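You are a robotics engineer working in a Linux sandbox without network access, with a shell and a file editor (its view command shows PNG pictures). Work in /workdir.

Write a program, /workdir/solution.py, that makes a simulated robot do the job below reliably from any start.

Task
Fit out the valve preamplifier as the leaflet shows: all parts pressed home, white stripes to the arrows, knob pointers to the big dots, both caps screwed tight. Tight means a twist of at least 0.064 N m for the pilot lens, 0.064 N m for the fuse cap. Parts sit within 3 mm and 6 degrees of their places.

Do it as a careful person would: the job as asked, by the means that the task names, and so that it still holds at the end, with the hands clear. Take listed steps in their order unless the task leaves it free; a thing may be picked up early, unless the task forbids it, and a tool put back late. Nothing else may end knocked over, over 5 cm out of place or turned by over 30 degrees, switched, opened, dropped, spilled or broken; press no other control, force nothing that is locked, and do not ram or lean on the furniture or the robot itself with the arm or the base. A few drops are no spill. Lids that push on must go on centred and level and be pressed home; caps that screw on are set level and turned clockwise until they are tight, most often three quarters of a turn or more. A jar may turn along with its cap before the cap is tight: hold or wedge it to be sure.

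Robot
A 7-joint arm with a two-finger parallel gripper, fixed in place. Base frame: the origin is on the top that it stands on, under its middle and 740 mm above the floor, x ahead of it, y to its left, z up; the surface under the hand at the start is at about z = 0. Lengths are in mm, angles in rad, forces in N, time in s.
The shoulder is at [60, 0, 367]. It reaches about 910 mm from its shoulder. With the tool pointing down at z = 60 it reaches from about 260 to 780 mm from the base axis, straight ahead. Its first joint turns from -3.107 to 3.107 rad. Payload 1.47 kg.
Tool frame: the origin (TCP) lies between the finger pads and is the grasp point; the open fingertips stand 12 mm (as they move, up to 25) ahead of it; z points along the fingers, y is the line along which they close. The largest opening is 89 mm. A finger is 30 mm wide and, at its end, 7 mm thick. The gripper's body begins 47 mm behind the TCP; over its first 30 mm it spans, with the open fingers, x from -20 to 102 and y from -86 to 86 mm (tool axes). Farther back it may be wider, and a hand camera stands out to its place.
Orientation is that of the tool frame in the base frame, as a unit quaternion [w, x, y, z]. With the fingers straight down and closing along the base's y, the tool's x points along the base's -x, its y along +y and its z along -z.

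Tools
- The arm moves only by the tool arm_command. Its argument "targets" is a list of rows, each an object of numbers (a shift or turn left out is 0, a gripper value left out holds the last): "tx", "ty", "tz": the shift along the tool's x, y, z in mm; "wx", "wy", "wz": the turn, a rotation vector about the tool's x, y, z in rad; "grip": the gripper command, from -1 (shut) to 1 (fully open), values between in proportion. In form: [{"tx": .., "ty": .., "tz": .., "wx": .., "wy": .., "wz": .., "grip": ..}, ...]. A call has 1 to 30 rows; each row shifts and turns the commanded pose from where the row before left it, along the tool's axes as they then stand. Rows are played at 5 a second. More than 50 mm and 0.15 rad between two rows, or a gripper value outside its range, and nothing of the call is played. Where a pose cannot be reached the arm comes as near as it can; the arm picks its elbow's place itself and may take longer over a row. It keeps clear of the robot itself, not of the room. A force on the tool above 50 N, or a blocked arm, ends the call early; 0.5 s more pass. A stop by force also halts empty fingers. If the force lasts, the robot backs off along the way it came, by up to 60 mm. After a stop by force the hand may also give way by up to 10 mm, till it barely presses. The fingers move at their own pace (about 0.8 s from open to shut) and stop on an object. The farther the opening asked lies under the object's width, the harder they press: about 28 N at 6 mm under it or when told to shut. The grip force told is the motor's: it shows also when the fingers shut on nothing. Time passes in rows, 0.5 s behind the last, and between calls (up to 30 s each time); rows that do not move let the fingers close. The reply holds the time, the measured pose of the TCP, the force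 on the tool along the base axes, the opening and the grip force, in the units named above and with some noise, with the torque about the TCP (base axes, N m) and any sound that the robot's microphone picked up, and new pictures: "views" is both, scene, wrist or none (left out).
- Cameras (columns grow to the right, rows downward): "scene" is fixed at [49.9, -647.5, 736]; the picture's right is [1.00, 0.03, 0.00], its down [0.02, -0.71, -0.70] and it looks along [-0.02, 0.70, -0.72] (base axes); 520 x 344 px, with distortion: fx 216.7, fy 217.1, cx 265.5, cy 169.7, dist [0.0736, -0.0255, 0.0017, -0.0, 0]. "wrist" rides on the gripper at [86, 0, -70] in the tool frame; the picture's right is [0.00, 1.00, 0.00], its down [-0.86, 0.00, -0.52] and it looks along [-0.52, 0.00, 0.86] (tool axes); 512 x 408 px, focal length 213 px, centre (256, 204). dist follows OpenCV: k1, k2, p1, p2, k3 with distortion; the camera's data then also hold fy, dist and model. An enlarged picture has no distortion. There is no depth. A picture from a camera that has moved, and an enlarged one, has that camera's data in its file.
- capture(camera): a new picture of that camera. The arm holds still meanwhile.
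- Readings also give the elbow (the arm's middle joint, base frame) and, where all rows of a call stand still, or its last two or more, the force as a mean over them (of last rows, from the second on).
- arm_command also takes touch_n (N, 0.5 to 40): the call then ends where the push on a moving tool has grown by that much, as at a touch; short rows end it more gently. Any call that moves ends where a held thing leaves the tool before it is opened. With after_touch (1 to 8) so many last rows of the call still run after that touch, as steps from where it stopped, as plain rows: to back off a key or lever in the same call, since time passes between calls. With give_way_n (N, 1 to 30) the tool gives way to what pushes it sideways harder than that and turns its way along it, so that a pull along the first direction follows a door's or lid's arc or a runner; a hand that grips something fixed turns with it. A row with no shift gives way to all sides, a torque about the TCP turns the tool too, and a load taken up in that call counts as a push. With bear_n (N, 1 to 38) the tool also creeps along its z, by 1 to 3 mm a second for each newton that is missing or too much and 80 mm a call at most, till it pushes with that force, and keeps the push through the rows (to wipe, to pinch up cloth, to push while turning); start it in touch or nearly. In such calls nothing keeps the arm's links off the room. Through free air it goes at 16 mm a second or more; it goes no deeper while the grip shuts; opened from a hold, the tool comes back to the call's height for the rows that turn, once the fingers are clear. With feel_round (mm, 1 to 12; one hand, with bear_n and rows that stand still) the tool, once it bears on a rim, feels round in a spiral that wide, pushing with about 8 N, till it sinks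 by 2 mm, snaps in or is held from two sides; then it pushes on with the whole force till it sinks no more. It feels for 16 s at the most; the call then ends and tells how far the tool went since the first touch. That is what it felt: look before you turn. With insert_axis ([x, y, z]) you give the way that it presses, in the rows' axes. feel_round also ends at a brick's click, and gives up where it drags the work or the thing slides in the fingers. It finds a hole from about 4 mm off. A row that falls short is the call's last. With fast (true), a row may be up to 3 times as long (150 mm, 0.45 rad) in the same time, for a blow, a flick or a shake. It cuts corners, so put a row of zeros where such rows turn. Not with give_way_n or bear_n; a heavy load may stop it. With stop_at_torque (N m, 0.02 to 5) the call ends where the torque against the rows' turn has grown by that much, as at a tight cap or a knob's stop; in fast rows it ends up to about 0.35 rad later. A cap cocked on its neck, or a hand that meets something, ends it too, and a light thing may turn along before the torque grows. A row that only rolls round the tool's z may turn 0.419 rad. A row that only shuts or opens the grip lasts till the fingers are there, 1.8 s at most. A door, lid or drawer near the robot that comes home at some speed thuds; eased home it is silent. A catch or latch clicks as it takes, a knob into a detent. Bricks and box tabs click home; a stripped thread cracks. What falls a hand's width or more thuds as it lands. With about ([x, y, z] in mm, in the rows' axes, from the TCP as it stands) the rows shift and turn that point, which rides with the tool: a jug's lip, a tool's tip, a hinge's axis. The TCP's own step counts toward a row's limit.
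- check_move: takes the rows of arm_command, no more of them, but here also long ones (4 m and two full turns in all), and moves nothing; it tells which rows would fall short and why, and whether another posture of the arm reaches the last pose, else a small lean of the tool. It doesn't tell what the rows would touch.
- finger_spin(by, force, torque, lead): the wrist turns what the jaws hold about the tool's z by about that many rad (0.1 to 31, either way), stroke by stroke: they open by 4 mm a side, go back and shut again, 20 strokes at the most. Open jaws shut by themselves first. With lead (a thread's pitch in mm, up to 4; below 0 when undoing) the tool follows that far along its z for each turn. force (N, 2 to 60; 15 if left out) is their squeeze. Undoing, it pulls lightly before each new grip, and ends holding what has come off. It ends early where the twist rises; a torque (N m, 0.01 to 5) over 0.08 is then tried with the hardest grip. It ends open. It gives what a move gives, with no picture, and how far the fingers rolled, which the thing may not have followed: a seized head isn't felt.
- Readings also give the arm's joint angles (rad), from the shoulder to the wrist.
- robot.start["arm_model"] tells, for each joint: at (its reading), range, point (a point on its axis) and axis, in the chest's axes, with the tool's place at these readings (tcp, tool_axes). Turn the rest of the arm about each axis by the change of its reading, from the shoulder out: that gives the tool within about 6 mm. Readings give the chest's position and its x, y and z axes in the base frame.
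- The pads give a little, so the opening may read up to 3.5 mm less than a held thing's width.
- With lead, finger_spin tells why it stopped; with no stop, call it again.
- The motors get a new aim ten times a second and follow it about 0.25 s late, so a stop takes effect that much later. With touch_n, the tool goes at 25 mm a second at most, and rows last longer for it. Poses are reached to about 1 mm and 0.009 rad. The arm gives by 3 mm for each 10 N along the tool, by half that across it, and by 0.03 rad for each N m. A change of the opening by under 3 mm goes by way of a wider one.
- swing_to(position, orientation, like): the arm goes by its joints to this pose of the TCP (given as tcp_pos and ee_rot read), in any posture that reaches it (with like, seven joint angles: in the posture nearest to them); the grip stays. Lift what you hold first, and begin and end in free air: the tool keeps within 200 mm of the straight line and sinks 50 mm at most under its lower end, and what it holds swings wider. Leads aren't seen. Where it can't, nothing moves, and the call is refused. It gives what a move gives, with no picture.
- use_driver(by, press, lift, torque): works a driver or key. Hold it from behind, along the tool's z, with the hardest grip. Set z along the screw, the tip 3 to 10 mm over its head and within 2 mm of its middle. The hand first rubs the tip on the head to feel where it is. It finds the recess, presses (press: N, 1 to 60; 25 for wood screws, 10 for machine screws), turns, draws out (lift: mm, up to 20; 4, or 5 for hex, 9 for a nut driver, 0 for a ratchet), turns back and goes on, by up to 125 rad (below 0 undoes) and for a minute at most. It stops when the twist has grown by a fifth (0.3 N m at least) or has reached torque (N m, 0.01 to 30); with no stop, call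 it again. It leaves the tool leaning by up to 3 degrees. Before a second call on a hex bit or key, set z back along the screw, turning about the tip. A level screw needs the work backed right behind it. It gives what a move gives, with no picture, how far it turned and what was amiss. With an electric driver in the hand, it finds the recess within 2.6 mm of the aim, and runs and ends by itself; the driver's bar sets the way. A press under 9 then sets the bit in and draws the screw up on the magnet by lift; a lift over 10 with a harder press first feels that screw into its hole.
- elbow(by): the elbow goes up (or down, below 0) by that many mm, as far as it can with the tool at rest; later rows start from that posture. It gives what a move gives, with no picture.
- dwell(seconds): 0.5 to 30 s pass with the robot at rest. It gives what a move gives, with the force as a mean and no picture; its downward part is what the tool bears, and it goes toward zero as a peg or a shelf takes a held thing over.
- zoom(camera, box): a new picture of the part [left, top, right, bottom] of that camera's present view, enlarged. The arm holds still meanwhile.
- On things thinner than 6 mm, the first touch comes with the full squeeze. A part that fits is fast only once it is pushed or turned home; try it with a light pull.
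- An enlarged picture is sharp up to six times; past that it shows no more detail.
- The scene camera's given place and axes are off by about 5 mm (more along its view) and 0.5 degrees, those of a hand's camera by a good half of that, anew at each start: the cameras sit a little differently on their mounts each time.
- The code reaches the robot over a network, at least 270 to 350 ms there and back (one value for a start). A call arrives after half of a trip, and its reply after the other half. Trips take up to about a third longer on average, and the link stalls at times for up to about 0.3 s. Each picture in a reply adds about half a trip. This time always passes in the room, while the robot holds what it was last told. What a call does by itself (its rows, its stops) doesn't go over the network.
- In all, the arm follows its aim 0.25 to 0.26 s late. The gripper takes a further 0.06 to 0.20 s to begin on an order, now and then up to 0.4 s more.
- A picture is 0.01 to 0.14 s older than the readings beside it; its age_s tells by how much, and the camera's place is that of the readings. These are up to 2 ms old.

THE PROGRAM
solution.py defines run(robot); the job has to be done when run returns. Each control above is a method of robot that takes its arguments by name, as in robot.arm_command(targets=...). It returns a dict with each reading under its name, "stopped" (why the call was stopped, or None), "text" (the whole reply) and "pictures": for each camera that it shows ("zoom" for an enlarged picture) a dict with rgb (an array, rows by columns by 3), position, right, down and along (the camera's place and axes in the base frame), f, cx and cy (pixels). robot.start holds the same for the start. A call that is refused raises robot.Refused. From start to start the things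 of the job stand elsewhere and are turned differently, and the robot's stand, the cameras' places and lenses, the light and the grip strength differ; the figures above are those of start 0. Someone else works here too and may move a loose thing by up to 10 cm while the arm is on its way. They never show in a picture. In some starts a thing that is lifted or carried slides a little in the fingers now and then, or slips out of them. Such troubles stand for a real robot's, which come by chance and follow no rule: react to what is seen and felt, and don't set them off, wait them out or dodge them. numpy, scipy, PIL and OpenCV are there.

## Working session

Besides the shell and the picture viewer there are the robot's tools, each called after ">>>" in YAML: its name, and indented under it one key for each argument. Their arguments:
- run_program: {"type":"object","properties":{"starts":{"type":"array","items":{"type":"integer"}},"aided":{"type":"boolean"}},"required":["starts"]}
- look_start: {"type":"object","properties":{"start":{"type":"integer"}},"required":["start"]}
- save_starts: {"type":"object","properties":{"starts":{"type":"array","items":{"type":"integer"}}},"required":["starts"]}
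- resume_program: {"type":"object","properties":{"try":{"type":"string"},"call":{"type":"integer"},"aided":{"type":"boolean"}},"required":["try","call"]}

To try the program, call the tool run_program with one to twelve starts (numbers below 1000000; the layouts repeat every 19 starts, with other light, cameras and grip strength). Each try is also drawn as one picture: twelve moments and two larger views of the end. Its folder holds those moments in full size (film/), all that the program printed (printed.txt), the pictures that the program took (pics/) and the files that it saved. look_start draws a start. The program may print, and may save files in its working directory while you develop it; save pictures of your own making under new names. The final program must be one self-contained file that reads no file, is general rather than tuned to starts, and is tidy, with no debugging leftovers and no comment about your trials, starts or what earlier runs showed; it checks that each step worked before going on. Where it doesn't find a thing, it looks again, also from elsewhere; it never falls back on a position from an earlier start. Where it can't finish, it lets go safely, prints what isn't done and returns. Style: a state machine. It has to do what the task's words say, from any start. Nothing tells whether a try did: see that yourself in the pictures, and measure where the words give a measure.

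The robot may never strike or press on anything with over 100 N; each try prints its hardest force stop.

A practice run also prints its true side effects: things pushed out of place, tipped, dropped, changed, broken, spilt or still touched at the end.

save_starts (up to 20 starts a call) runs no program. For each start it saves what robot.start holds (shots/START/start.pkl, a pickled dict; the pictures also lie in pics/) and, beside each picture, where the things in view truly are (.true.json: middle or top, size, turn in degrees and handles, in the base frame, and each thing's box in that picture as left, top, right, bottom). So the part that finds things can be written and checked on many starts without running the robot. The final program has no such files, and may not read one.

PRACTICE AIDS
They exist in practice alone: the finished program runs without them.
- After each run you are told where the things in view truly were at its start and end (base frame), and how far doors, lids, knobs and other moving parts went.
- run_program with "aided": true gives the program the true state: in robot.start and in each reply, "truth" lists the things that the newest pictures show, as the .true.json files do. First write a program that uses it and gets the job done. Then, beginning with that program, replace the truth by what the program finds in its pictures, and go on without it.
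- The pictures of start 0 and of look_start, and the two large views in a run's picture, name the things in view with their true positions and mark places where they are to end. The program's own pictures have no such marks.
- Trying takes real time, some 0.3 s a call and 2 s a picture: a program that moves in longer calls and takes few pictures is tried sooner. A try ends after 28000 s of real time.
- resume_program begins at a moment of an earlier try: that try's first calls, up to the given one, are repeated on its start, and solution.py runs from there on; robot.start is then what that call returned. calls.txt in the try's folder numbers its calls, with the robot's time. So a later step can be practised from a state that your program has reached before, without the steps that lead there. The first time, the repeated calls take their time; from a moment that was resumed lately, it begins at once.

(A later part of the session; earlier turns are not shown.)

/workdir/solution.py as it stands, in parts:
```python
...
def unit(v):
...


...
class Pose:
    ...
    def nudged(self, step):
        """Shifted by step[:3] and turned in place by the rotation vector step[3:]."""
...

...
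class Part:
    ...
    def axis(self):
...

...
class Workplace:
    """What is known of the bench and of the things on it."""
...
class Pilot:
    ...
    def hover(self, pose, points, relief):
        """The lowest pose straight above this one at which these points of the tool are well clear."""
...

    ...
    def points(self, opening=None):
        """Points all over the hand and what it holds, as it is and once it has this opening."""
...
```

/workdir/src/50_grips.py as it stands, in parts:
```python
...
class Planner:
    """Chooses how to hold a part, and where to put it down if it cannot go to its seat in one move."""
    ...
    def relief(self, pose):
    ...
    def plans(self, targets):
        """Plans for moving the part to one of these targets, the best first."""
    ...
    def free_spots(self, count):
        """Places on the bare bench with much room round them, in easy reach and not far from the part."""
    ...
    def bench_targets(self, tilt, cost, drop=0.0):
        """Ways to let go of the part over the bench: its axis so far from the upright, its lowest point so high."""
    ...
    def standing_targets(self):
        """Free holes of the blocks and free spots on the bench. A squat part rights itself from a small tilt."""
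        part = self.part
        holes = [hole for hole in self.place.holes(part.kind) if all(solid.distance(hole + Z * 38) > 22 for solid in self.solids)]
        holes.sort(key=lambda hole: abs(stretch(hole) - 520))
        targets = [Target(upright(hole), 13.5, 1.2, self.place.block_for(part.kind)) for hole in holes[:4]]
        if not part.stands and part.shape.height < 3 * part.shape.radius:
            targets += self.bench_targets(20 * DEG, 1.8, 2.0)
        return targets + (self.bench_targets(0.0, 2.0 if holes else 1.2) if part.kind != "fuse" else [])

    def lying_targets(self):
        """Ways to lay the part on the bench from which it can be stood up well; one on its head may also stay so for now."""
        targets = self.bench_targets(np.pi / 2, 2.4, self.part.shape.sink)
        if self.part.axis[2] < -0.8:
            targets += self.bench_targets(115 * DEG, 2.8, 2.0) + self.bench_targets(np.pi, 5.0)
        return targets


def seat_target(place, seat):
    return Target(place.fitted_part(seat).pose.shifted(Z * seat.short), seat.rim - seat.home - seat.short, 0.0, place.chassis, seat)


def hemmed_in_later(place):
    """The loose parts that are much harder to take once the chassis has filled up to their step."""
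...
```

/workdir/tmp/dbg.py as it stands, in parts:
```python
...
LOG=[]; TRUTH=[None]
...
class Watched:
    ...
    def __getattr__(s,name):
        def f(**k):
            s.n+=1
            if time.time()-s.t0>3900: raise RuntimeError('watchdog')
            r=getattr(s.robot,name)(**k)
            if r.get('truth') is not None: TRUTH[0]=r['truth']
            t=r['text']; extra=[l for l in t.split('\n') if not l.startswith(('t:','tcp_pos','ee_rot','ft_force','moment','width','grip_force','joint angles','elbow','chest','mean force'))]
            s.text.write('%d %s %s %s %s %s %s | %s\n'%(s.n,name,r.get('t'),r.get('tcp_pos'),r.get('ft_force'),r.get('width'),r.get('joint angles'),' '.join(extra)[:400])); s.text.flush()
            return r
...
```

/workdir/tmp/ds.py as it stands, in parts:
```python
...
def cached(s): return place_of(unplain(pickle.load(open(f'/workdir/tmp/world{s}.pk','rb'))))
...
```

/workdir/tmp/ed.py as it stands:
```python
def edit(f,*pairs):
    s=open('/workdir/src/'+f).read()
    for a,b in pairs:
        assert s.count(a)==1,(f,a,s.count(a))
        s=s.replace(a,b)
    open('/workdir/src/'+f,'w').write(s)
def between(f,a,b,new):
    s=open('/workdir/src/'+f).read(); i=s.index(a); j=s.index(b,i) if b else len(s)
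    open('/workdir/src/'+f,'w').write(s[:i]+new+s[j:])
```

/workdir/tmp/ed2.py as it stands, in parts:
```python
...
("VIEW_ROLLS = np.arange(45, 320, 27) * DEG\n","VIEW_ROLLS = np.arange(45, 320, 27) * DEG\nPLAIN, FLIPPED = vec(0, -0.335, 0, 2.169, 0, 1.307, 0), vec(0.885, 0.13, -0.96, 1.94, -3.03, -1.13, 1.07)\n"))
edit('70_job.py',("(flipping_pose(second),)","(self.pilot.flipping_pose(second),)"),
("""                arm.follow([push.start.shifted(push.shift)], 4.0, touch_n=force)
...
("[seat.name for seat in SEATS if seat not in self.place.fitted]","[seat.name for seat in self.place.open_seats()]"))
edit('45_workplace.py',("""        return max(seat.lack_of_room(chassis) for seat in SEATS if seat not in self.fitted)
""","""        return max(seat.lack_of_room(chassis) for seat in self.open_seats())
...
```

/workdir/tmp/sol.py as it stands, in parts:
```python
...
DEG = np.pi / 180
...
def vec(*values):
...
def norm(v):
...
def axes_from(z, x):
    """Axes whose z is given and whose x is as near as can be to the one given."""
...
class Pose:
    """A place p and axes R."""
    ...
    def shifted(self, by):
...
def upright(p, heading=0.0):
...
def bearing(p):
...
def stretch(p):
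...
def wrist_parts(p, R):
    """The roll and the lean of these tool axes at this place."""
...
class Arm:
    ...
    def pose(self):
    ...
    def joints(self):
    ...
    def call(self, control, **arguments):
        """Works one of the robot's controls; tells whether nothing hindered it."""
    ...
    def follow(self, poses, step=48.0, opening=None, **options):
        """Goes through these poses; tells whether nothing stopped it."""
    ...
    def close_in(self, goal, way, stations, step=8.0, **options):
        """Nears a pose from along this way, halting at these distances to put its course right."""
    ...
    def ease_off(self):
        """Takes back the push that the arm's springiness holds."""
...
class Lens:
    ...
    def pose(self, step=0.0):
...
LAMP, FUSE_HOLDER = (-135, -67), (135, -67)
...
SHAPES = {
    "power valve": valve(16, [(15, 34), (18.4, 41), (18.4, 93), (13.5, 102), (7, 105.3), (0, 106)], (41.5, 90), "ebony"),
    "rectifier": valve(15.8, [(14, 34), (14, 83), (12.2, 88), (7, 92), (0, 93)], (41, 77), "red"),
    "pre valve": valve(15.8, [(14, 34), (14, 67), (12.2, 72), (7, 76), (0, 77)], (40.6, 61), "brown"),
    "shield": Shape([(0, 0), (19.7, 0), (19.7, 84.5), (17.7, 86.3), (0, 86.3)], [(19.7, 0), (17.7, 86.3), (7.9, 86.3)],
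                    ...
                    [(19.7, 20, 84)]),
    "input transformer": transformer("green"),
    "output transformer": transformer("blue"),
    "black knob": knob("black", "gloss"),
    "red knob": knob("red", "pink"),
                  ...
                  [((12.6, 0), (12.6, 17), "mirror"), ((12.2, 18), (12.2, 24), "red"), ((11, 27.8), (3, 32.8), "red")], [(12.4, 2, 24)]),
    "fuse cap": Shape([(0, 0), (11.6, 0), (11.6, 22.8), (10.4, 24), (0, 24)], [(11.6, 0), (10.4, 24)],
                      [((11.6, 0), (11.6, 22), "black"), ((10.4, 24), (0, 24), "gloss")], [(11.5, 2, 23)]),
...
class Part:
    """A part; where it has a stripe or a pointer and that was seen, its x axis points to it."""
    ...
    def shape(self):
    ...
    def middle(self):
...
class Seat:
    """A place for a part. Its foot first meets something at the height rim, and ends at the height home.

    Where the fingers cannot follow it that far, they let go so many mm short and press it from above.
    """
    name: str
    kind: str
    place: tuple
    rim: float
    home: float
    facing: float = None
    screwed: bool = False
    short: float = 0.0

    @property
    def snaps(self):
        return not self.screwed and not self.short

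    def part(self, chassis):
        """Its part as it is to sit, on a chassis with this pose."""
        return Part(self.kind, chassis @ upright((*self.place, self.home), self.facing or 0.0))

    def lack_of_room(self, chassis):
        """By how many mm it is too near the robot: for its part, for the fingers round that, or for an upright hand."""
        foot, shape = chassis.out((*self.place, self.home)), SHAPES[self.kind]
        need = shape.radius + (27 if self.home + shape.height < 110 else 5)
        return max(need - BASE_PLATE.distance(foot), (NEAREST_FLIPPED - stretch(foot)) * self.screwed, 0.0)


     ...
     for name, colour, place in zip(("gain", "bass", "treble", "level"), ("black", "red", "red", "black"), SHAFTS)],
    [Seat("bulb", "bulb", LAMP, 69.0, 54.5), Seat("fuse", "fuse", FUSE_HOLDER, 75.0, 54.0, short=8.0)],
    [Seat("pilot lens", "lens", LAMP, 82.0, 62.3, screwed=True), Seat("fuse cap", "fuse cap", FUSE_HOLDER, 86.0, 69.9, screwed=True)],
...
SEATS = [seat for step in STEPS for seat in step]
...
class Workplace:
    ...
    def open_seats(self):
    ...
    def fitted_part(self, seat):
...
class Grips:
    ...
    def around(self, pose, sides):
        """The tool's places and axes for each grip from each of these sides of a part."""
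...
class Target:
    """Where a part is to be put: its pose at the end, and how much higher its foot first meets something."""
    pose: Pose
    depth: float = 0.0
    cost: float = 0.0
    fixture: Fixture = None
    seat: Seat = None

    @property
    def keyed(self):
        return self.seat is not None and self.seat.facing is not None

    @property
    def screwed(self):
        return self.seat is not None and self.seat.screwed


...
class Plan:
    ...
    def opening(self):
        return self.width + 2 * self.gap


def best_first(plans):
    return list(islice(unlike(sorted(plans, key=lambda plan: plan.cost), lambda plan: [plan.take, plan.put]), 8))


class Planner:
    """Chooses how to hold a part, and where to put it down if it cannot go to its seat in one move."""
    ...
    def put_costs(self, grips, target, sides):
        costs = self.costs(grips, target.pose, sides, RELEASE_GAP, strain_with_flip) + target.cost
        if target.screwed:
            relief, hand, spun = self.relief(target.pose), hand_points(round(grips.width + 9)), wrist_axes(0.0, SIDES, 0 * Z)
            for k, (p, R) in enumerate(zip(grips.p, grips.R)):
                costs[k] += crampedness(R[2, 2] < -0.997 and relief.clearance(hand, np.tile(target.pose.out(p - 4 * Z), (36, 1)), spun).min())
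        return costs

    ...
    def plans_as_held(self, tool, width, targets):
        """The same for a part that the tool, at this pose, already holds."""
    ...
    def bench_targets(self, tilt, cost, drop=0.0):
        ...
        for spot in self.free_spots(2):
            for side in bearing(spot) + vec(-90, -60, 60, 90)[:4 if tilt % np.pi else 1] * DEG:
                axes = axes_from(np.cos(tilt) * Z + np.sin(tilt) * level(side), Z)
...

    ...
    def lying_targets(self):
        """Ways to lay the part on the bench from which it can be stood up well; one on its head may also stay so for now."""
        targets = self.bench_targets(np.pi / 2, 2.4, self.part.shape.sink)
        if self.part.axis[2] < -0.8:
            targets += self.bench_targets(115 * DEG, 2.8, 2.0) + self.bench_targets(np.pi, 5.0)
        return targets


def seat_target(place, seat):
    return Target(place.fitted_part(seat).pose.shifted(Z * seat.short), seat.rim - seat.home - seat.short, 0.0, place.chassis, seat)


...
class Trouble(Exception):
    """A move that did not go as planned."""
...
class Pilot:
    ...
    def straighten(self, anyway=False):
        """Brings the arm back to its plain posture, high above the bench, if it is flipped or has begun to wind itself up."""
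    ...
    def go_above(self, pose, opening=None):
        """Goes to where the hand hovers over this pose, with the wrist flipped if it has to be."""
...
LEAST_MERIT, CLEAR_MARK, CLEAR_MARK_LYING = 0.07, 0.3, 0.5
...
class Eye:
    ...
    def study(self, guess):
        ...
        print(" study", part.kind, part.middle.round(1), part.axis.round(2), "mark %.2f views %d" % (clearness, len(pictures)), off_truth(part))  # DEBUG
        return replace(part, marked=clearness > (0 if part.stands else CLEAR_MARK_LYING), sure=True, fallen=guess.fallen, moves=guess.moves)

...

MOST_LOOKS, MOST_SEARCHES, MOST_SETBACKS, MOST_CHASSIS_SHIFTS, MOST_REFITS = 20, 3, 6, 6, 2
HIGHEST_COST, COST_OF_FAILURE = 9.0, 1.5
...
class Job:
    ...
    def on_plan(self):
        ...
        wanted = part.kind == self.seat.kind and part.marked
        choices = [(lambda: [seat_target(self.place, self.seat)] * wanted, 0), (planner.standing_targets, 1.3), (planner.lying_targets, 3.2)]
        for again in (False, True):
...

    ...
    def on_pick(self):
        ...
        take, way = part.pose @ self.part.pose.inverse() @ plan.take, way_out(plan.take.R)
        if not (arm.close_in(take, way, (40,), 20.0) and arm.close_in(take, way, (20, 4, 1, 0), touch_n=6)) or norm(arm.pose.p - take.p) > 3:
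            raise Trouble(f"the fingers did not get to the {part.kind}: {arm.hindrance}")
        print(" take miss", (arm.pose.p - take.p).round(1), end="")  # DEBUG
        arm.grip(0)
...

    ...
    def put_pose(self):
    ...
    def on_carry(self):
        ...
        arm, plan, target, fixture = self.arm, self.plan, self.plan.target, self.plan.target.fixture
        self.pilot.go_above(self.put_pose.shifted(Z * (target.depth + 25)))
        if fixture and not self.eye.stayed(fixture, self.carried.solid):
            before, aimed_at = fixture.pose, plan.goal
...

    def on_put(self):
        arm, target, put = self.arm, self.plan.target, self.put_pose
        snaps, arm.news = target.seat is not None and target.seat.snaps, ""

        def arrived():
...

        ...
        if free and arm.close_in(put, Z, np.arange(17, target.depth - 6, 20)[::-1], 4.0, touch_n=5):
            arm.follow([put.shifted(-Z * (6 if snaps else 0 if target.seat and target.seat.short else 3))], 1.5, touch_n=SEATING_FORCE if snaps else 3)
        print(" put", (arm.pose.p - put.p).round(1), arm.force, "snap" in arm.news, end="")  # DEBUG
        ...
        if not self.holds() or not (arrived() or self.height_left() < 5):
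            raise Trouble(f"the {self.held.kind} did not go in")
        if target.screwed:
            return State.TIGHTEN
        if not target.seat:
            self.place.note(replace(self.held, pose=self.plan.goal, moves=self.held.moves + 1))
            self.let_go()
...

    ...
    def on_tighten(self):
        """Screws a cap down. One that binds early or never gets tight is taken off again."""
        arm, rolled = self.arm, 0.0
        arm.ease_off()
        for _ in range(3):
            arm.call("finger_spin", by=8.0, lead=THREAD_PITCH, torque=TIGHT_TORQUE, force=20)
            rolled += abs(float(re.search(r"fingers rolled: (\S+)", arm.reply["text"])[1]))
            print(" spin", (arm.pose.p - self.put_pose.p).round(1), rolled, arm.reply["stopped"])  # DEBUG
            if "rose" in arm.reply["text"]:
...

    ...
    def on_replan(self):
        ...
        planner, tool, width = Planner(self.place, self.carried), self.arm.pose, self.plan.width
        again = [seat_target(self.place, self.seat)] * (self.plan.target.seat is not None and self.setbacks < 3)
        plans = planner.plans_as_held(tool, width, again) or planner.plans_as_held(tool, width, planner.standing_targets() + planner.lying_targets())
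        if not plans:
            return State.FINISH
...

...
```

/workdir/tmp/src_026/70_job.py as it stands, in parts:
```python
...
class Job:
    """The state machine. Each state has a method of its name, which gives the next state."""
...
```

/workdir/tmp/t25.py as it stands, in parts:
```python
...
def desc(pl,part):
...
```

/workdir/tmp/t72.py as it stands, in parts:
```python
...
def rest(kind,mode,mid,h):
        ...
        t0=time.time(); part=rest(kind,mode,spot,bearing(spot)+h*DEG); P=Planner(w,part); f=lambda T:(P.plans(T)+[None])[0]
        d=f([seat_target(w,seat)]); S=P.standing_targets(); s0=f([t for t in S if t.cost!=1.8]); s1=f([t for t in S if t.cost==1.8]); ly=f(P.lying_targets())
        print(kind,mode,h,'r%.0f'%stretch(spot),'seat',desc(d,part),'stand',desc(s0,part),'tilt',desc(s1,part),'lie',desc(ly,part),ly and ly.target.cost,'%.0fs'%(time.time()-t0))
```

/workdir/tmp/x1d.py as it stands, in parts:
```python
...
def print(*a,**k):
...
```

```bash
cd /workdir/tmp; cat > ed_a.py <<'E'
from ed import *
edit('50_grips.py',('''        if not part.stands and part.shape.height < 3 * part.shape.radius:
            targets += self.bench_targets(20 * DEG, 1.8, 2.0)
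''','''        if not part.stands and part.shape.height < 3 * part.shape.radius:
            targets += self.bench_targets(0.6 * np.arctan(2 * part.shape.radius / part.shape.height), 1.8, 2.0)
'''))
E
python3 ed_a.py; cd ..; sh tmp/build.sh
cat > tmp/t73.py <<'E'
from t72 import *
for s in sys.argv[1:]:
  w=cached(int(s))
  for kind in ['power valve','pre valve','shield','input transformer','black knob','bulb','fuse','fuse cap']:
    seat=[x for x in SEATS if x.kind==kind][0]; w.fitted=SEATS[:SEATS.index(seat)]
    w.guesses=[g for g in cached(int(s)).guesses if g.kind!=kind]
    for spot in Planner(w,Part(kind,Pose(w.chassis.pose.p))).free_spots(2)[:2 if kind in('bulb','black knob') else 1]:
      o=[]
      for h in (-150,-120,-90,-60,60,90,120,150):
        part=rest(kind,'ly',spot,bearing(spot)+h*DEG); P=Planner(w,part); f=lambda T:(P.plans(T)+[None])[0]
        o.append(desc(f(P.standing_targets()),part))
      print(s,kind,'r%.0f'%stretch(spot),*o,flush=True)
E
export OMP_NUM_THREADS=1 OPENBLAS_NUM_THREADS=1; (timeout 560 python3 tmp/t73.py 22 28 > tmp/o1.txt 2>&1 & timeout 560 python3 tmp/t73.py 25 33 > tmp/o2.txt 2>&1; wait); cat tmp/o1.txt tmp/o2.txt
```

```text
22 power valve r441 3.0(sl-60 c17) 2.2(sl45 c24) 2.1(sl45 c24) 2.8(sl60 c17) 3.0(sl60 c16) 2.7(sl-60 c24) 2.2(sl45 c24) 3.0(sl-60 c17)
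22 pre valve r441 3.7(sl-60 c11) 2.3(sl45 c20) 2.2(sl45 c20) 3.5(sl60 c11) 4.1(sl60 c16) 2.9(sl-60 c22) 2.3(sl45 c20) 3.7(sl-60 c11)
22 shield r448 2.7(sl-60 c23) 2.3(sl-45 c20) 2.2(sl45 c24) 2.9(sl60 c23) - 3.2(sl-60 c23) 2.3(sl-45 c24) 2.7(sl-60 c23)
22 input transformer r448 3.0(sl-60 c17) 2.2(sl45 c24) 2.1(sl45 c24) 2.8(sl60 c17) - 3.6(sl-60 c17) 2.2(sl45 c24) 3.0(sl-60 c17)
22 black knob r579 3.7(sl90 c8) 3.6(sl90 c8) 3.6(sl90 c8) 3.6(sl90 c8) 3.6(sl90 c8) 3.6(sl90 c8) 3.6(sl90 c8) 3.7(sl90 c8)
22 black knob r448 4.0(sl90 c8) 3.9(sl90 c8) 3.8(sl90 c8) 3.8(sl90 c8) - - 3.9(sl90 c8) 4.0(sl90 c8)
22 bulb r504 3.0(sl-30 c4) - - 3.2(sl-30 c4) 3.1(sl-30 c4) 3.1(sl-30 c4) 2.9(sl-30 c4) 3.0(sl-30 c4)
22 bulb r445 3.9(sl-30 c4) 3.0(sl-30 c4) 3.4(sl-30 c4) 3.4(sl-30 c4) 3.4(sl-30 c4) 3.4(sl-30 c4) 3.0(sl-30 c4) 3.9(sl-30 c4)
22 fuse r504 5.1(sl-30 c3) - - - 5.4(sl-30 c3) 5.2(sl-30 c2) 5.0(sl-30 c3) 5.1(sl-30 c3)
22 fuse cap r504 3.1(sl-75 c15) 2.8(sl-60 c14) 2.9(sl-60 c14) 2.8(sl60 c14) 2.8(sl60 c14) 2.8(sl60 c14) 2.8(sl-60 c14) 3.1(sl-75 c15)
28 power valve r330 - 2.6(sl-60 c30) 2.1(sl45 c24) 3.2(sl-60 c17) 2.1(sl45 c24) 2.1(sl45 c24) 2.2(sl45 c24) -
28 pre valve r330 4.5(sl-60 c5) 2.7(sl-60 c22) 2.3(sl45 c20) 3.8(sl-60 c11) 2.2(sl45 c20) 2.2(sl45 c20) 2.4(sl45 c20) 4.5(sl-60 c5)
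28 shield r330 3.6(sl-60 c11) 2.5(sl-60 c23) 2.1(sl45 c24) 2.8(sl-60 c23) 2.1(sl45 c24) 2.1(sl45 c24) 2.2(sl45 c24) 3.6(sl-60 c11)
28 input transformer r543 2.6(sl-45 c24) 2.1(sl45 c24) 2.1(sl45 c24) 2.1(sl45 c24) 2.1(sl45 c24) 2.1(sl45 c24) 2.1(sl45 c24) 2.6(sl-45 c24)
28 black knob r503 3.8(sl90 c8) 3.7(sl90 c8) 3.7(sl90 c8) 3.7(sl90 c8) 3.7(sl90 c8) 3.7(sl90 c8) 3.7(sl90 c8) 3.8(sl90 c8)
28 black knob r497 3.8(sl90 c8) 3.7(sl90 c8) 3.7(sl90 c8) 3.7(sl90 c8) 3.7(sl90 c8) 3.7(sl90 c8) 3.7(sl90 c8) 3.8(sl90 c8)
28 bulb r503 3.2(sl-30 c4) - 3.2(sl-30 c4) 3.1(sl-30 c4) 3.1(sl-30 c4) 3.1(sl-30 c4) 2.9(sl-30 c4) 3.0(sl-30 c4)
28 bulb r497 3.0(sl-30 c4) 2.9(sl-30 c4) 3.1(sl-30 c4) 3.1(sl-30 c4) - - - 3.0(sl-30 c4)
28 fuse r503 - - - 5.4(sl-30 c3) 5.4(sl-30 c3) 5.2(sl-30 c2) 5.0(sl-30 c3) 5.1(sl-30 c3)
28 fuse cap r503 3.1(sl-75 c15) 2.8(sl-60 c14) 2.8(sl60 c14) 2.8(sl60 c14) 2.8(sl60 c14) 2.8(sl60 c14) 2.8(sl-60 c14) 3.1(sl-75 c15)
25 power valve r497 2.6(sl-45 c24) 2.1(sl45 c24) 2.1(sl45 c24) 2.1(sl45 c24) 3.2(sl60 c15) 2.2(sl45 c24) 2.2(sl-45 c24) 2.6(sl-45 c24)
25 pre valve r497 2.7(sl-30 c23) 2.3(sl45 c20) 2.2(sl45 c20) 2.2(sl45 c20) 4.4(sl60 c10) 2.3(sl45 c20) 2.4(sl-45 c20) 2.7(sl-30 c23)
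25 shield r497 2.6(sl-45 c24) 2.2(sl45 c24) 2.2(sl45 c24) 2.2(sl45 c24) 2.8(sl60 c23) 2.2(sl45 c24) 2.2(sl-45 c24) 2.6(sl-45 c24)
25 input transformer r497 2.6(sl-45 c24) 2.1(sl45 c24) 2.1(sl45 c24) 2.1(sl45 c24) 3.2(sl60 c17) 2.1(sl45 c24) 2.2(sl-45 c24) 2.6(sl-45 c24)
25 black knob r520 3.7(sl90 c8) 3.6(sl90 c8) 3.5(sl90 c8) 3.5(sl90 c8) 3.5(sl90 c8) 3.5(sl90 c8) 3.6(sl90 c8) 3.7(sl90 c8)
25 black knob r493 3.8(sl90 c8) 3.7(sl90 c8) 3.7(sl90 c8) 3.7(sl90 c8) 3.7(sl90 c8) 3.7(sl90 c8) 3.7(sl90 c8) 3.8(sl90 c8)
25 bulb r520 - - 3.0(sl-30 c4) 3.3(sl-30 c4) 3.3(sl-30 c4) 3.0(sl-30 c4) 2.8(sl-30 c4) 3.0(sl-30 c4)
25 bulb r493 3.0(sl-30 c4) 2.9(sl-30 c4) 3.1(sl-30 c4) - - - 3.1(sl-30 c4) 3.0(sl-30 c4)
25 fuse r520 - - 5.1(sl-30 c2) - 5.7(sl-30 c3) 5.1(sl-30 c2) 5.0(sl-30 c3) 5.4(sl-30 c3)
25 fuse cap r520 3.0(sl75 c20) 2.8(sl-60 c14) 2.8(sl60 c14) 2.8(sl60 c14) 2.8(sl60 c14) 2.8(sl60 c14) 2.8(sl-60 c14) 3.0(sl75 c20)
33 power valve r499 2.8(sl-60 c30) 2.2(sl45 c24) 2.4(sl45 c19) 2.1(sl45 c24) 2.1(sl45 c24) 2.1(sl45 c24) 2.1(sl45 c24) 2.6(sl-45 c24)
33 pre valve r499 2.7(sl45 c20) 2.4(sl-45 c20) 2.6(sl-60 c22) 2.5(sl60 c22) 2.2(sl45 c20) 2.2(sl45 c20) 2.3(sl45 c20) 2.7(sl45 c20)
33 shield r499 2.6(sl-45 c24) 2.2(sl-45 c24) 2.3(sl-45 c20) 2.2(sl45 c24) 2.2(sl45 c24) 2.2(sl45 c24) 2.2(sl45 c24) 2.6(sl-45 c24)
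33 input transformer r499 2.6(sl45 c24) 2.2(sl-45 c24) 2.5(sl-45 c24) 2.2(sl45 c24) 2.1(sl45 c24) 2.1(sl45 c24) 2.1(sl45 c24) 2.6(sl45 c24)
33 black knob r499 3.8(sl90 c8) 3.7(sl90 c8) 3.7(sl90 c8) 3.7(sl90 c8) 3.7(sl90 c8) 3.7(sl90 c8) 3.7(sl90 c8) 3.8(sl90 c8)
33 black knob r479 3.9(sl90 c8) 3.7(sl90 c8) 3.7(sl90 c8) 3.7(sl90 c8) 3.7(sl90 c8) 3.7(sl90 c8) 3.7(sl90 c8) 3.9(sl90 c8)
33 bulb r499 3.2(sl-30 c4) - - 3.2(sl-30 c4) 3.1(sl-30 c4) 3.1(sl-30 c4) 2.9(sl-30 c4) 3.1(sl-30 c4)
33 bulb r479 3.1(sl-30 c4) 2.9(sl-30 c4) 3.2(sl-30 c4) - - - 2.9(sl-30 c4) 3.1(sl-30 c4)
33 fuse r499 - - - - 5.4(sl-30 c3) 5.2(sl-30 c2) 5.1(sl-30 c3) -
33 fuse cap r499 3.1(sl-75 c15) 2.8(sl-60 c14) 2.9(sl-60 c14) 2.8(sl60 c14) 2.8(sl60 c14) 2.8(sl60 c14) 2.8(sl-60 c14) 3.1(sl-75 c15)
```

```bash
cd /workdir/tmp; cat > ed_a.py <<'E'
from ed import *
edit('45_workplace.py',('''    Where the fingers cannot follow it that far, they let go so many mm short and press it from above.
''','''    The fingers let go of it one of so many mm short of that; if they cannot follow it home, they press it from above.
'''),('''    short: float = 0.0

    @property
    def snaps(self):
        return not self.screwed and not self.short
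''','''    shorts: tuple = (0.0,)

    @property
    def snaps(self):
        return not self.screwed and not self.shorts[0]
'''),('Seat("bulb", "bulb", LAMP, 69.0, 54.5), Seat("fuse", "fuse", FUSE_HOLDER, 75.0, 54.0, short=8.0)','Seat("bulb", "bulb", LAMP, 69.0, 54.5, shorts=(0.0, 7.0)), Seat("fuse", "fuse", FUSE_HOLDER, 75.0, 54.0, shorts=(8.0,))'))
edit('50_grips.py',('''    """Where a part is to be put: its pose at the end, and how much higher its foot first meets something."""''',
'''    """Where a part is to be put: its pose when it is let go, and how much higher its foot first meets something."""'''),
('''    seat: Seat = None

''','''    seat: Seat = None
    short: float = 0.0

    @property
    def snaps(self):
        return self.seat is not None and self.seat.snaps and not self.short

'''),
('''        return self.width + 2 * self.gap

''','''        return self.width + 2 * self.gap

    @property
    def rest(self):
        """The part's pose after it is let go: from a small tilt it falls upright."""
        return upright(self.goal.p * vec(1, 1, 0)) if 0.7 < self.goal.R[2, 2] < 0.97 else self.goal

'''),
('''        if target.screwed:
            relief, hand, spun''','''        if target.screwed:
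            costs += 0.5 * np.abs(wrist_parts(*grips.around(target.pose, sides))[0] - 4)
            relief, hand, spun'''),
('vec(-90, -60, 60, 90)[:4 if tilt % np.pi else 1]','vec(-120, -75, 75, 120)[:4 if tilt % np.pi else 1]'),
('''        targets = self.bench_targets(np.pi / 2, 2.4, self.part.shape.sink)
''','''        targets = self.bench_targets(np.pi / 2, 2.4, self.part.shape.sink)
        seat = next(seat for seat in self.place.open_seats() if seat.kind == self.part.kind)
        for target in targets:
            then = Planner(self.place, replace(self.part, pose=target.pose), self.solids)
            target.cost += 0.0 if then.plans(then.standing_targets()) or then.plans(seat_targets(self.place, seat)) else 2.0
'''),
('self.bench_targets(np.pi, 5.0)','self.bench_targets(np.pi, 4.5)'),
('''def seat_target(place, seat):
    return Target(place.fitted_part(seat).pose.shifted(Z * seat.short), seat.rim - seat.home - seat.short, 0.0, place.chassis, seat)
''','''def seat_targets(place, seat):
    home = place.fitted_part(seat).pose
    return [Target(home.shifted(Z * short), seat.rim - seat.home - short, 1.5 * k, place.chassis, seat, short) for k, short in enumerate(seat.shorts)]
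'''))
edit('70_job.py',('MOST_REFITS = 20, 3','MOST_REFITS = 28, 3'),
('''(lambda: [seat_target(self.place, self.seat)] * wanted, 0), (planner.standing_targets, 1.3), (planner.lying_targets, 3.2)]''','''(lambda: seat_targets(self.place, self.seat) * wanted, 0), (planner.standing_targets, 1.3), (planner.lying_targets, 6.0)]'''),
('''        if not (arm.close_in(take, way, (40,), 20.0) and arm.close_in(take, way, (20, 4, 1, 0), touch_n=6)) or norm(arm.pose.p - take.p) > 3:
            raise Trouble(f"the fingers did not get to the {part.kind}: {arm.hindrance}")
''','''        if arm.close_in(take, way, (40,), 20.0):
            arm.close_in(take, way, (20, 4, 1, 0), touch_n=6)
        if norm(arm.pose.p - take.p) > 3:
            raise Trouble(f"the fingers did not get to the {part.kind}: {arm.hindrance}")
        if part.sink:
            arm.follow([take.shifted(-Z * 2)], 1.0, touch_n=2)
            arm.ease_off()
'''),
('''        self.pilot.go_above(self.put_pose.shifted(Z * (target.depth + 25)))
        if fixture''','''        if target.screwed and abs(arm.joints[2]) > 0.4:
            self.pilot.straighten(anyway=True)
        self.pilot.go_above(self.put_pose.shifted(Z * (target.depth + 25)))
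        if fixture'''),
('''        snaps, arm.news = target.seat is not None and target.seat.snaps, ""
''','''        snaps, arm.news = target.snaps, ""
'''),
('(6 if snaps else 0 if target.seat and target.seat.short else 3)','(6 if snaps else 0 if target.short else 3)'),
('''            raise Trouble(f"the {self.held.kind} did not go in")
''','''            self.held.marked &= not self.held.shape.has_pins
            raise Trouble(f"the {self.held.kind} did not go in")
'''),
('pose=self.plan.goal, moves=','pose=self.plan.rest, moves='),
('''        arm, rolled = self.arm, 0.0
        arm.ease_off()
        for _ in range(3):
            arm.call("finger_spin", by=8.0,''','''        arm, middle, rolled = self.arm, self.put_pose.p, 0.0
        arm.ease_off()
        for _ in range(6):
            if rolled and norm((arm.pose.p - middle)[:2]) > 1.5:
                arm.follow([Pose([*middle[:2], arm.pose.p[2]], axes_from(-Z, arm.pose.R[:, 0]))], 4.0, touch_n=8)
            arm.call("finger_spin", by=4.4,'''),
('''print(" spin", (arm.pose.p - self.put_pose.p).round(1), rolled, arm.reply["stopped"])''','''print(" spin", (arm.pose.p - self.put_pose.p).round(1), rolled, arm.reply["stopped"], arm.reply["joint angles"])'''),
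('''        again = [seat_target(self.place, self.seat)] * (self.plan.target.seat is not None and self.setbacks < 3)
        plans = planner.plans_as_held(tool, width, again) or planner.plans_as_held(tool, width, planner.standing_targets() + planner.lying_targets())
''','''        again = self.plan.target.seat is not None and self.held.marked and self.setbacks < 3
        choices = [lambda: seat_targets(self.place, self.seat) * again, planner.standing_targets, planner.lying_targets]
        plans = next(filter(None, (planner.plans_as_held(tool, width, targets()) for targets in choices)), None)
'''))
edit('65_eye.py',('marked=clearness > (0 if part.stands else CLEAR_MARK_LYING)','marked=bool(clearness > (0 if part.stands else CLEAR_MARK_LYING))'))
E
python3 ed_a.py; sed -i 's/\[seat_target(w,seat)\]/seat_targets(w,seat)/' t25.py t72.py; cd ..; sh tmp/build.sh; python3 tmp/lint.py tmp/sol.py; grep -n "seat_target\b\|\.short\b" src/*
export OMP_NUM_THREADS=1 OPENBLAS_NUM_THREADS=1; (python3 tmp/t72.py 25 "black knob" bulb > tmp/o1.txt 2>&1 &  python3 tmp/t72.py 25 fuse lens > tmp/o2.txt 2>&1; wait); cat tmp/o1.txt tmp/o2.txt
```

```text
unused local tip in finger_solids
unused local gap in finger_solids
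unused local wrist in arm_room
unused local forearm in arm_room
unused local aside in arm_room
unused local sloping in leaflet_solids
unused local ends in find_leaflet
unused local screens in search
unused local corner in fingertip_places
unused local pose in takes
unused local home in seat_targets
unused local share in slides_freely
unused local top in part_pushes
unused local then in part_pushes
unused local height in route
undefined LOG in survey
undefined world_of in survey
unused local clues in identify
undefined LOG in study
undefined TRUTH in study
undefined off_truth in study
unused local known in add_guesses
undefined LOG in still_there
undefined TRUTH in still_there
undefined LOG in hand_picture
undefined TRUTH in hand_picture
undefined off_truth in in_hand
undefined off_truth in inspect
undefined LOG in inspect
undefined TRUTH in inspect
undefined LOG in on_plan
undefined world_of in on_plan
unused local relief in is_possible
unused local hand in is_possible
undefined off_truth in on_recover
unused globals ['TO_BIG_DOT', 'run']
unused methods []
src/50_grips.py:92:        return self.seat is not None and self.seat.snaps and not self.short
src/70_job.py:293:            arm.follow([put.shifted(-Z * (6 if snaps else 0 if target.short else 3))], 1.5, touch_n=SEATING_FORCE if snaps else 3)
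black knob ly 0 r520 seat - stand - tilt 3.5(sl90 c8) lie 3.4(sl75 c6) 2.4 32s
black knob ly 45 r520 seat - stand - tilt 3.5(sl90 c8) lie 3.4(sl75 c6) 2.4 34s
black knob ly 90 r520 seat - stand - tilt 3.5(sl90 c8) lie 3.4(sl75 c6) 2.4 28s
black knob ly 135 r520 seat - stand - tilt 3.6(sl90 c8) lie 3.4(sl-105 c11) 2.4 32s
black knob ly 180 r520 seat - stand - tilt - lie 3.4(sl-105 c11) 2.4 35s
black knob ly 270 r520 seat - stand - tilt 3.5(sl90 c8) lie 3.4(sl75 c6) 2.4 31s
black knob inv 0 r520 seat - stand - tilt - lie 4.5(sl135 c6) 2.4 32s
bulb ly 0 r520 seat - stand - tilt - lie 3.2(sl90 c6) 2.4 9s
bulb ly 45 r520 seat - stand - tilt - lie 3.2(sl90 c6) 2.4 7s
bulb ly 90 r520 seat - stand 3.0(sl-30 c4) tilt - lie 3.2(sl90 c6) 2.4 7s
bulb ly 135 r520 seat - stand 2.8(sl-30 c4) tilt - lie 3.2(sl-90 c6) 2.4 8s
bulb ly 180 r520 seat - stand - tilt - lie 3.2(sl-90 c6) 2.4 7s
bulb ly 270 r520 seat - stand 3.0(sl-30 c4) tilt - lie 3.2(sl90 c6) 2.4 7s
fuse ly 0 r520 seat - stand - tilt - lie 3.6(sl90 c18) 2.4 11s
fuse ly 45 r520 seat 4.0(sl45 c2) stand - tilt - lie 3.6(sl90 c18) 2.4 9s
fuse ly 90 r520 seat 3.7(sl-30 c2) stand 5.1(sl-30 c2) tilt - lie 3.6(sl90 c18) 2.4 8s
fuse ly 135 r520 seat 3.5(sl-30 c2) stand 4.9(sl-30 c3) tilt - lie 3.6(sl-90 c18) 2.4 8s
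fuse ly 180 r520 seat - stand - tilt - lie 3.6(sl-90 c18) 2.4 8s
fuse ly 270 r520 seat 3.7(sl-30 c2) stand 5.1(sl-30 c2) tilt - lie 3.6(sl90 c18) 2.4 9s
lens ly 0 r520 seat - stand 3.9(sl60 c7) tilt 2.7(sl60 c16) lie 3.1(sl75 c22) 2.4 22s
lens ly 45 r520 seat - stand - tilt 2.7(sl60 c16) lie 3.1(sl75 c22) 2.4 18s
lens ly 90 r520 seat - stand - tilt 2.7(sl60 c16) lie 3.1(sl75 c22) 2.4 20s
lens ly 135 r520 seat - stand - tilt 2.8(sl-60 c16) lie 3.1(sl75 c22) 2.4 27s
lens ly 180 r520 seat - stand - tilt 4.4(sl90 c13) lie 3.2(sl-90 c22) 2.4 20s
lens ly 270 r520 seat - stand - tilt 2.7(sl60 c16) lie 3.1(sl75 c22) 2.4 21s
lens inv 0 r520 seat - stand - tilt - lie 4.3(sl-150 c19) 2.8 25s
```

```bash
cd /workdir; sed -i 's/shorts=(0.0, 7.0)/shorts=(0.0, 10.0)/' src/45_workplace.py; sh tmp/build.sh; export OMP_NUM_THREADS=1 OPENBLAS_NUM_THREADS=1; (python3 tmp/t72.py 25 bulb > tmp/o1.txt 2>&1 &  python3 tmp/t72.py 22 bulb > tmp/o2.txt 2>&1; wait); cat tmp/o1.txt tmp/o2.txt; (timeout 400 python3 tmp/t25.py q 19 20 27 28 > tmp/o1.txt 2>&1 & timeout 400 python3 tmp/t25.py q 30 31 37 25 > tmp/o2.txt 2>&1; wait);  cat tmp/o1.txt tmp/o2.txt
```

```text
bulb ly 0 r520 seat - stand - tilt - lie 3.2(sl90 c6) 2.4 6s
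bulb ly 45 r520 seat - stand - tilt - lie 3.2(sl90 c6) 2.4 6s
bulb ly 90 r520 seat - stand 3.0(sl-30 c4) tilt - lie 3.2(sl90 c6) 2.4 6s
bulb ly 135 r520 seat - stand 2.8(sl-30 c4) tilt - lie 3.2(sl-90 c6) 2.4 6s
bulb ly 180 r520 seat - stand - tilt - lie 3.2(sl-90 c6) 2.4 6s
bulb ly 270 r520 seat - stand 3.0(sl-30 c4) tilt - lie 3.2(sl90 c6) 2.4 7s
bulb ly 0 r504 seat 4.2(sl45 c3) stand - tilt - lie 3.2(sl90 c6) 2.4 6s
bulb ly 45 r504 seat 3.7(sl45 c3) stand - tilt - lie 3.2(sl90 c6) 2.4 6s
bulb ly 90 r504 seat 3.4(sl-30 c3) stand 3.1(sl-30 c4) tilt - lie 3.2(sl-90 c6) 2.4 6s
bulb ly 135 r504 seat 3.2(sl-30 c3) stand 2.8(sl-30 c4) tilt - lie 3.2(sl-90 c6) 2.4 6s
bulb ly 180 r504 seat 3.4(sl-30 c3) stand 3.0(sl-30 c4) tilt - lie 3.2(sl-90 c6) 2.4 6s
bulb ly 270 r504 seat 4.0(sl-45 c3) stand - tilt - lie 3.2(sl90 c6) 2.4 6s
19 left power valve [796. 200.  17.] r763 ly-108 - - 3.6(sl-90 c17) 44.2s
19 right power valve [855. 275.  18.] r841 ly67 - - 6.3(sl75 c6) 20.4s
19 middle pre valve [800. 371.  14.] r828 ly-160 - - 4.7(sl135 c18) 25.6s
19 right pre valve [490. 318.  14.] r534 ly-59 - 5.1(sl60 c8) - 1.9s
19 input transformer [739. 425.  18.] r801 ly-174 - - 4.1(sl120 c21) 19.5s
20 left power valve [ 90. 556.  18.] r557 ly171 2.5(sl60 c15) 3.8(sl60 c22) - 4.9s
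20 fuse [152. 128.  16.] r158 up 2.4(sl-15 c4) - - 0.7s
27 right power valve [353.   4.  18.] r293 ly11 - - 3.3(sl90 c27) 21.8s
27 right pre valve [167. 209.  18.] r235 ly-102 - - 3.7(sl-105 c18) 27.2s
27 pilot lens [ 805. -351.   16.] r824 up - 2.7(sl45 c18) - 1.2s
27 fuse cap [ 839. -105.   12.] r786 up - 4.8(sl-30 c8) - 0.9s
28 left power valve [ 580. -394.   17.] r653 ly-52 3.4(sl-45 c9) 4.6(sl-45 c9) - 27.3s
28 right power valve [ 737. -293.   15.] r738 ly-77 - - - 24.7s
28 level knob [ 134. -190.   10.] r204 up - 2.2(sl-15 c9) - 1.0s
30 output transformer [509. 552.  35.] r711 up 2.2(sl0 c8) 2.1(sl0 c22) - 4.3s
31 left power valve [195. 637.  15.] r651 ly-146 - - 3.4(sl90 c22) 55.5s
31 right power valve [150. 399.  16.] r409 ly-163 - - 4.2(sl90 c17) 32.1s
37 right power valve [724. 140.  20.] r678 ly-164 - - 3.4(sl105 c26) 25.3s
37 rectifier [804. 196.  16.] r770 ly123 - - 3.6(sl-105 c9) 25.4s
37 right pre valve [803. 308.  16.] r804 ly-153 - - 4.2(sl120 c14) 24.3s
25 left power valve [397. 665.  16.] r745 ly37 - 3.4(sl-45 c14) - 28.8s
25 right power valve [366. 724.  21.] r786 ly171 - - 3.8(sl120 c23) 26.7s
```

```bash
cd /workdir/tmp; cat > ed_a.py <<'E'
from ed import *
between('50_grips.py','    def lying_targets','def seat_targets','''    def lying_targets(self):
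        """Ways to lay the part on the bench, each with the cost of going on from there; one on its head may also stay so for now."""
        seat = next(seat for seat in self.place.open_seats() if seat.kind == self.part.kind)
        targets, seats = self.bench_targets(np.pi / 2, 0.5, self.part.shape.sink), seat_targets(self.place, seat) * (seat.facing is None)
        for target in targets:
            then = Planner(self.place, replace(self.part, pose=target.pose), self.solids)
            target.cost += min([plan.cost for plan in then.plans(then.standing_targets() + seats)] + [5.0])
        if self.part.axis[2] < -0.8:
            targets += self.bench_targets(115 * DEG, 4.0, 2.0) + self.bench_targets(np.pi, 5.5)
        return targets


''')
edit('70_job.py',('(planner.lying_targets, 6.0)','(planner.lying_targets, 4.2)'))
s=open('dbg.py').read()
s=s.replace("if time.time()-s.t0>3900: raise","if time.time()-s.t0>LIMIT[0] or s.t>LIMIT[1]: raise").replace("s.n=0;","s.n=0; s.t=0;").replace("            if r.get('truth') is not None","            s.t=r.get('t') or s.t\n            if r.get('truth') is not None").replace("LOG=[];","LIMIT=[5400,4000]; LOG=[];")
open('dbg.py','w').write(s)
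E
python3 ed_a.py; cd ..; cat > tmp/x2.py <<'E'

import os
START=int(os.getcwd().split('start')[-1])
LIMIT[:]=[3600,2600]
SMALL=[['gain knob','bulb','fuse','pilot lens','fuse cap'],['bass knob','fuse','bulb','fuse cap','pilot lens']][START%2]
Workplace.open_seats=lambda self:[s for s in SEATS if s not in self.fitted and s.name in SMALL]
hemmed_in_later=lambda place:[]
DROPPED=set(); _carry=Job.on_carry; RNG=np.random.default_rng(START)
def on_carry(self):
    if self.held.kind not in DROPPED:
        DROPPED.add(self.held.kind); arm=self.arm
        goal=self.pilot.hover(self.put_pose.shifted(Z*40),self.pilot.points(),self.pilot.relief())
        route=self.pilot.route(arm.pose,goal,self.pilot.points(),self.pilot.relief())
        if route:
            k=int(RNG.integers(1,max(len(route)-1,2))); arm.follow(route[:k])
            w=unit(vec(*RNG.normal(size=2),0))
            arm.follow([arm.pose.nudged(np.r_[Z*40,0.5*w])])
            rows=arm.rows([arm.pose.shifted(50*unit(vec(*RNG.normal(size=2),0)))],13.0); rows[0]['grip']=0.5
            arm.call('arm_command',targets=rows)
            print('DROP',self.held.kind,arm.pose.p.round())
            raise Trouble('dropped')
    return _carry(self)
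Job.on_carry=on_carry
E
cat tmp/dbg.py tmp/x2.py > tmp/x2d.py; sh tmp/mk.sh tmp/x2d.py; python3 -c "import ast;ast.parse(open('solution.py').read())"
```

```text
(no output)
```

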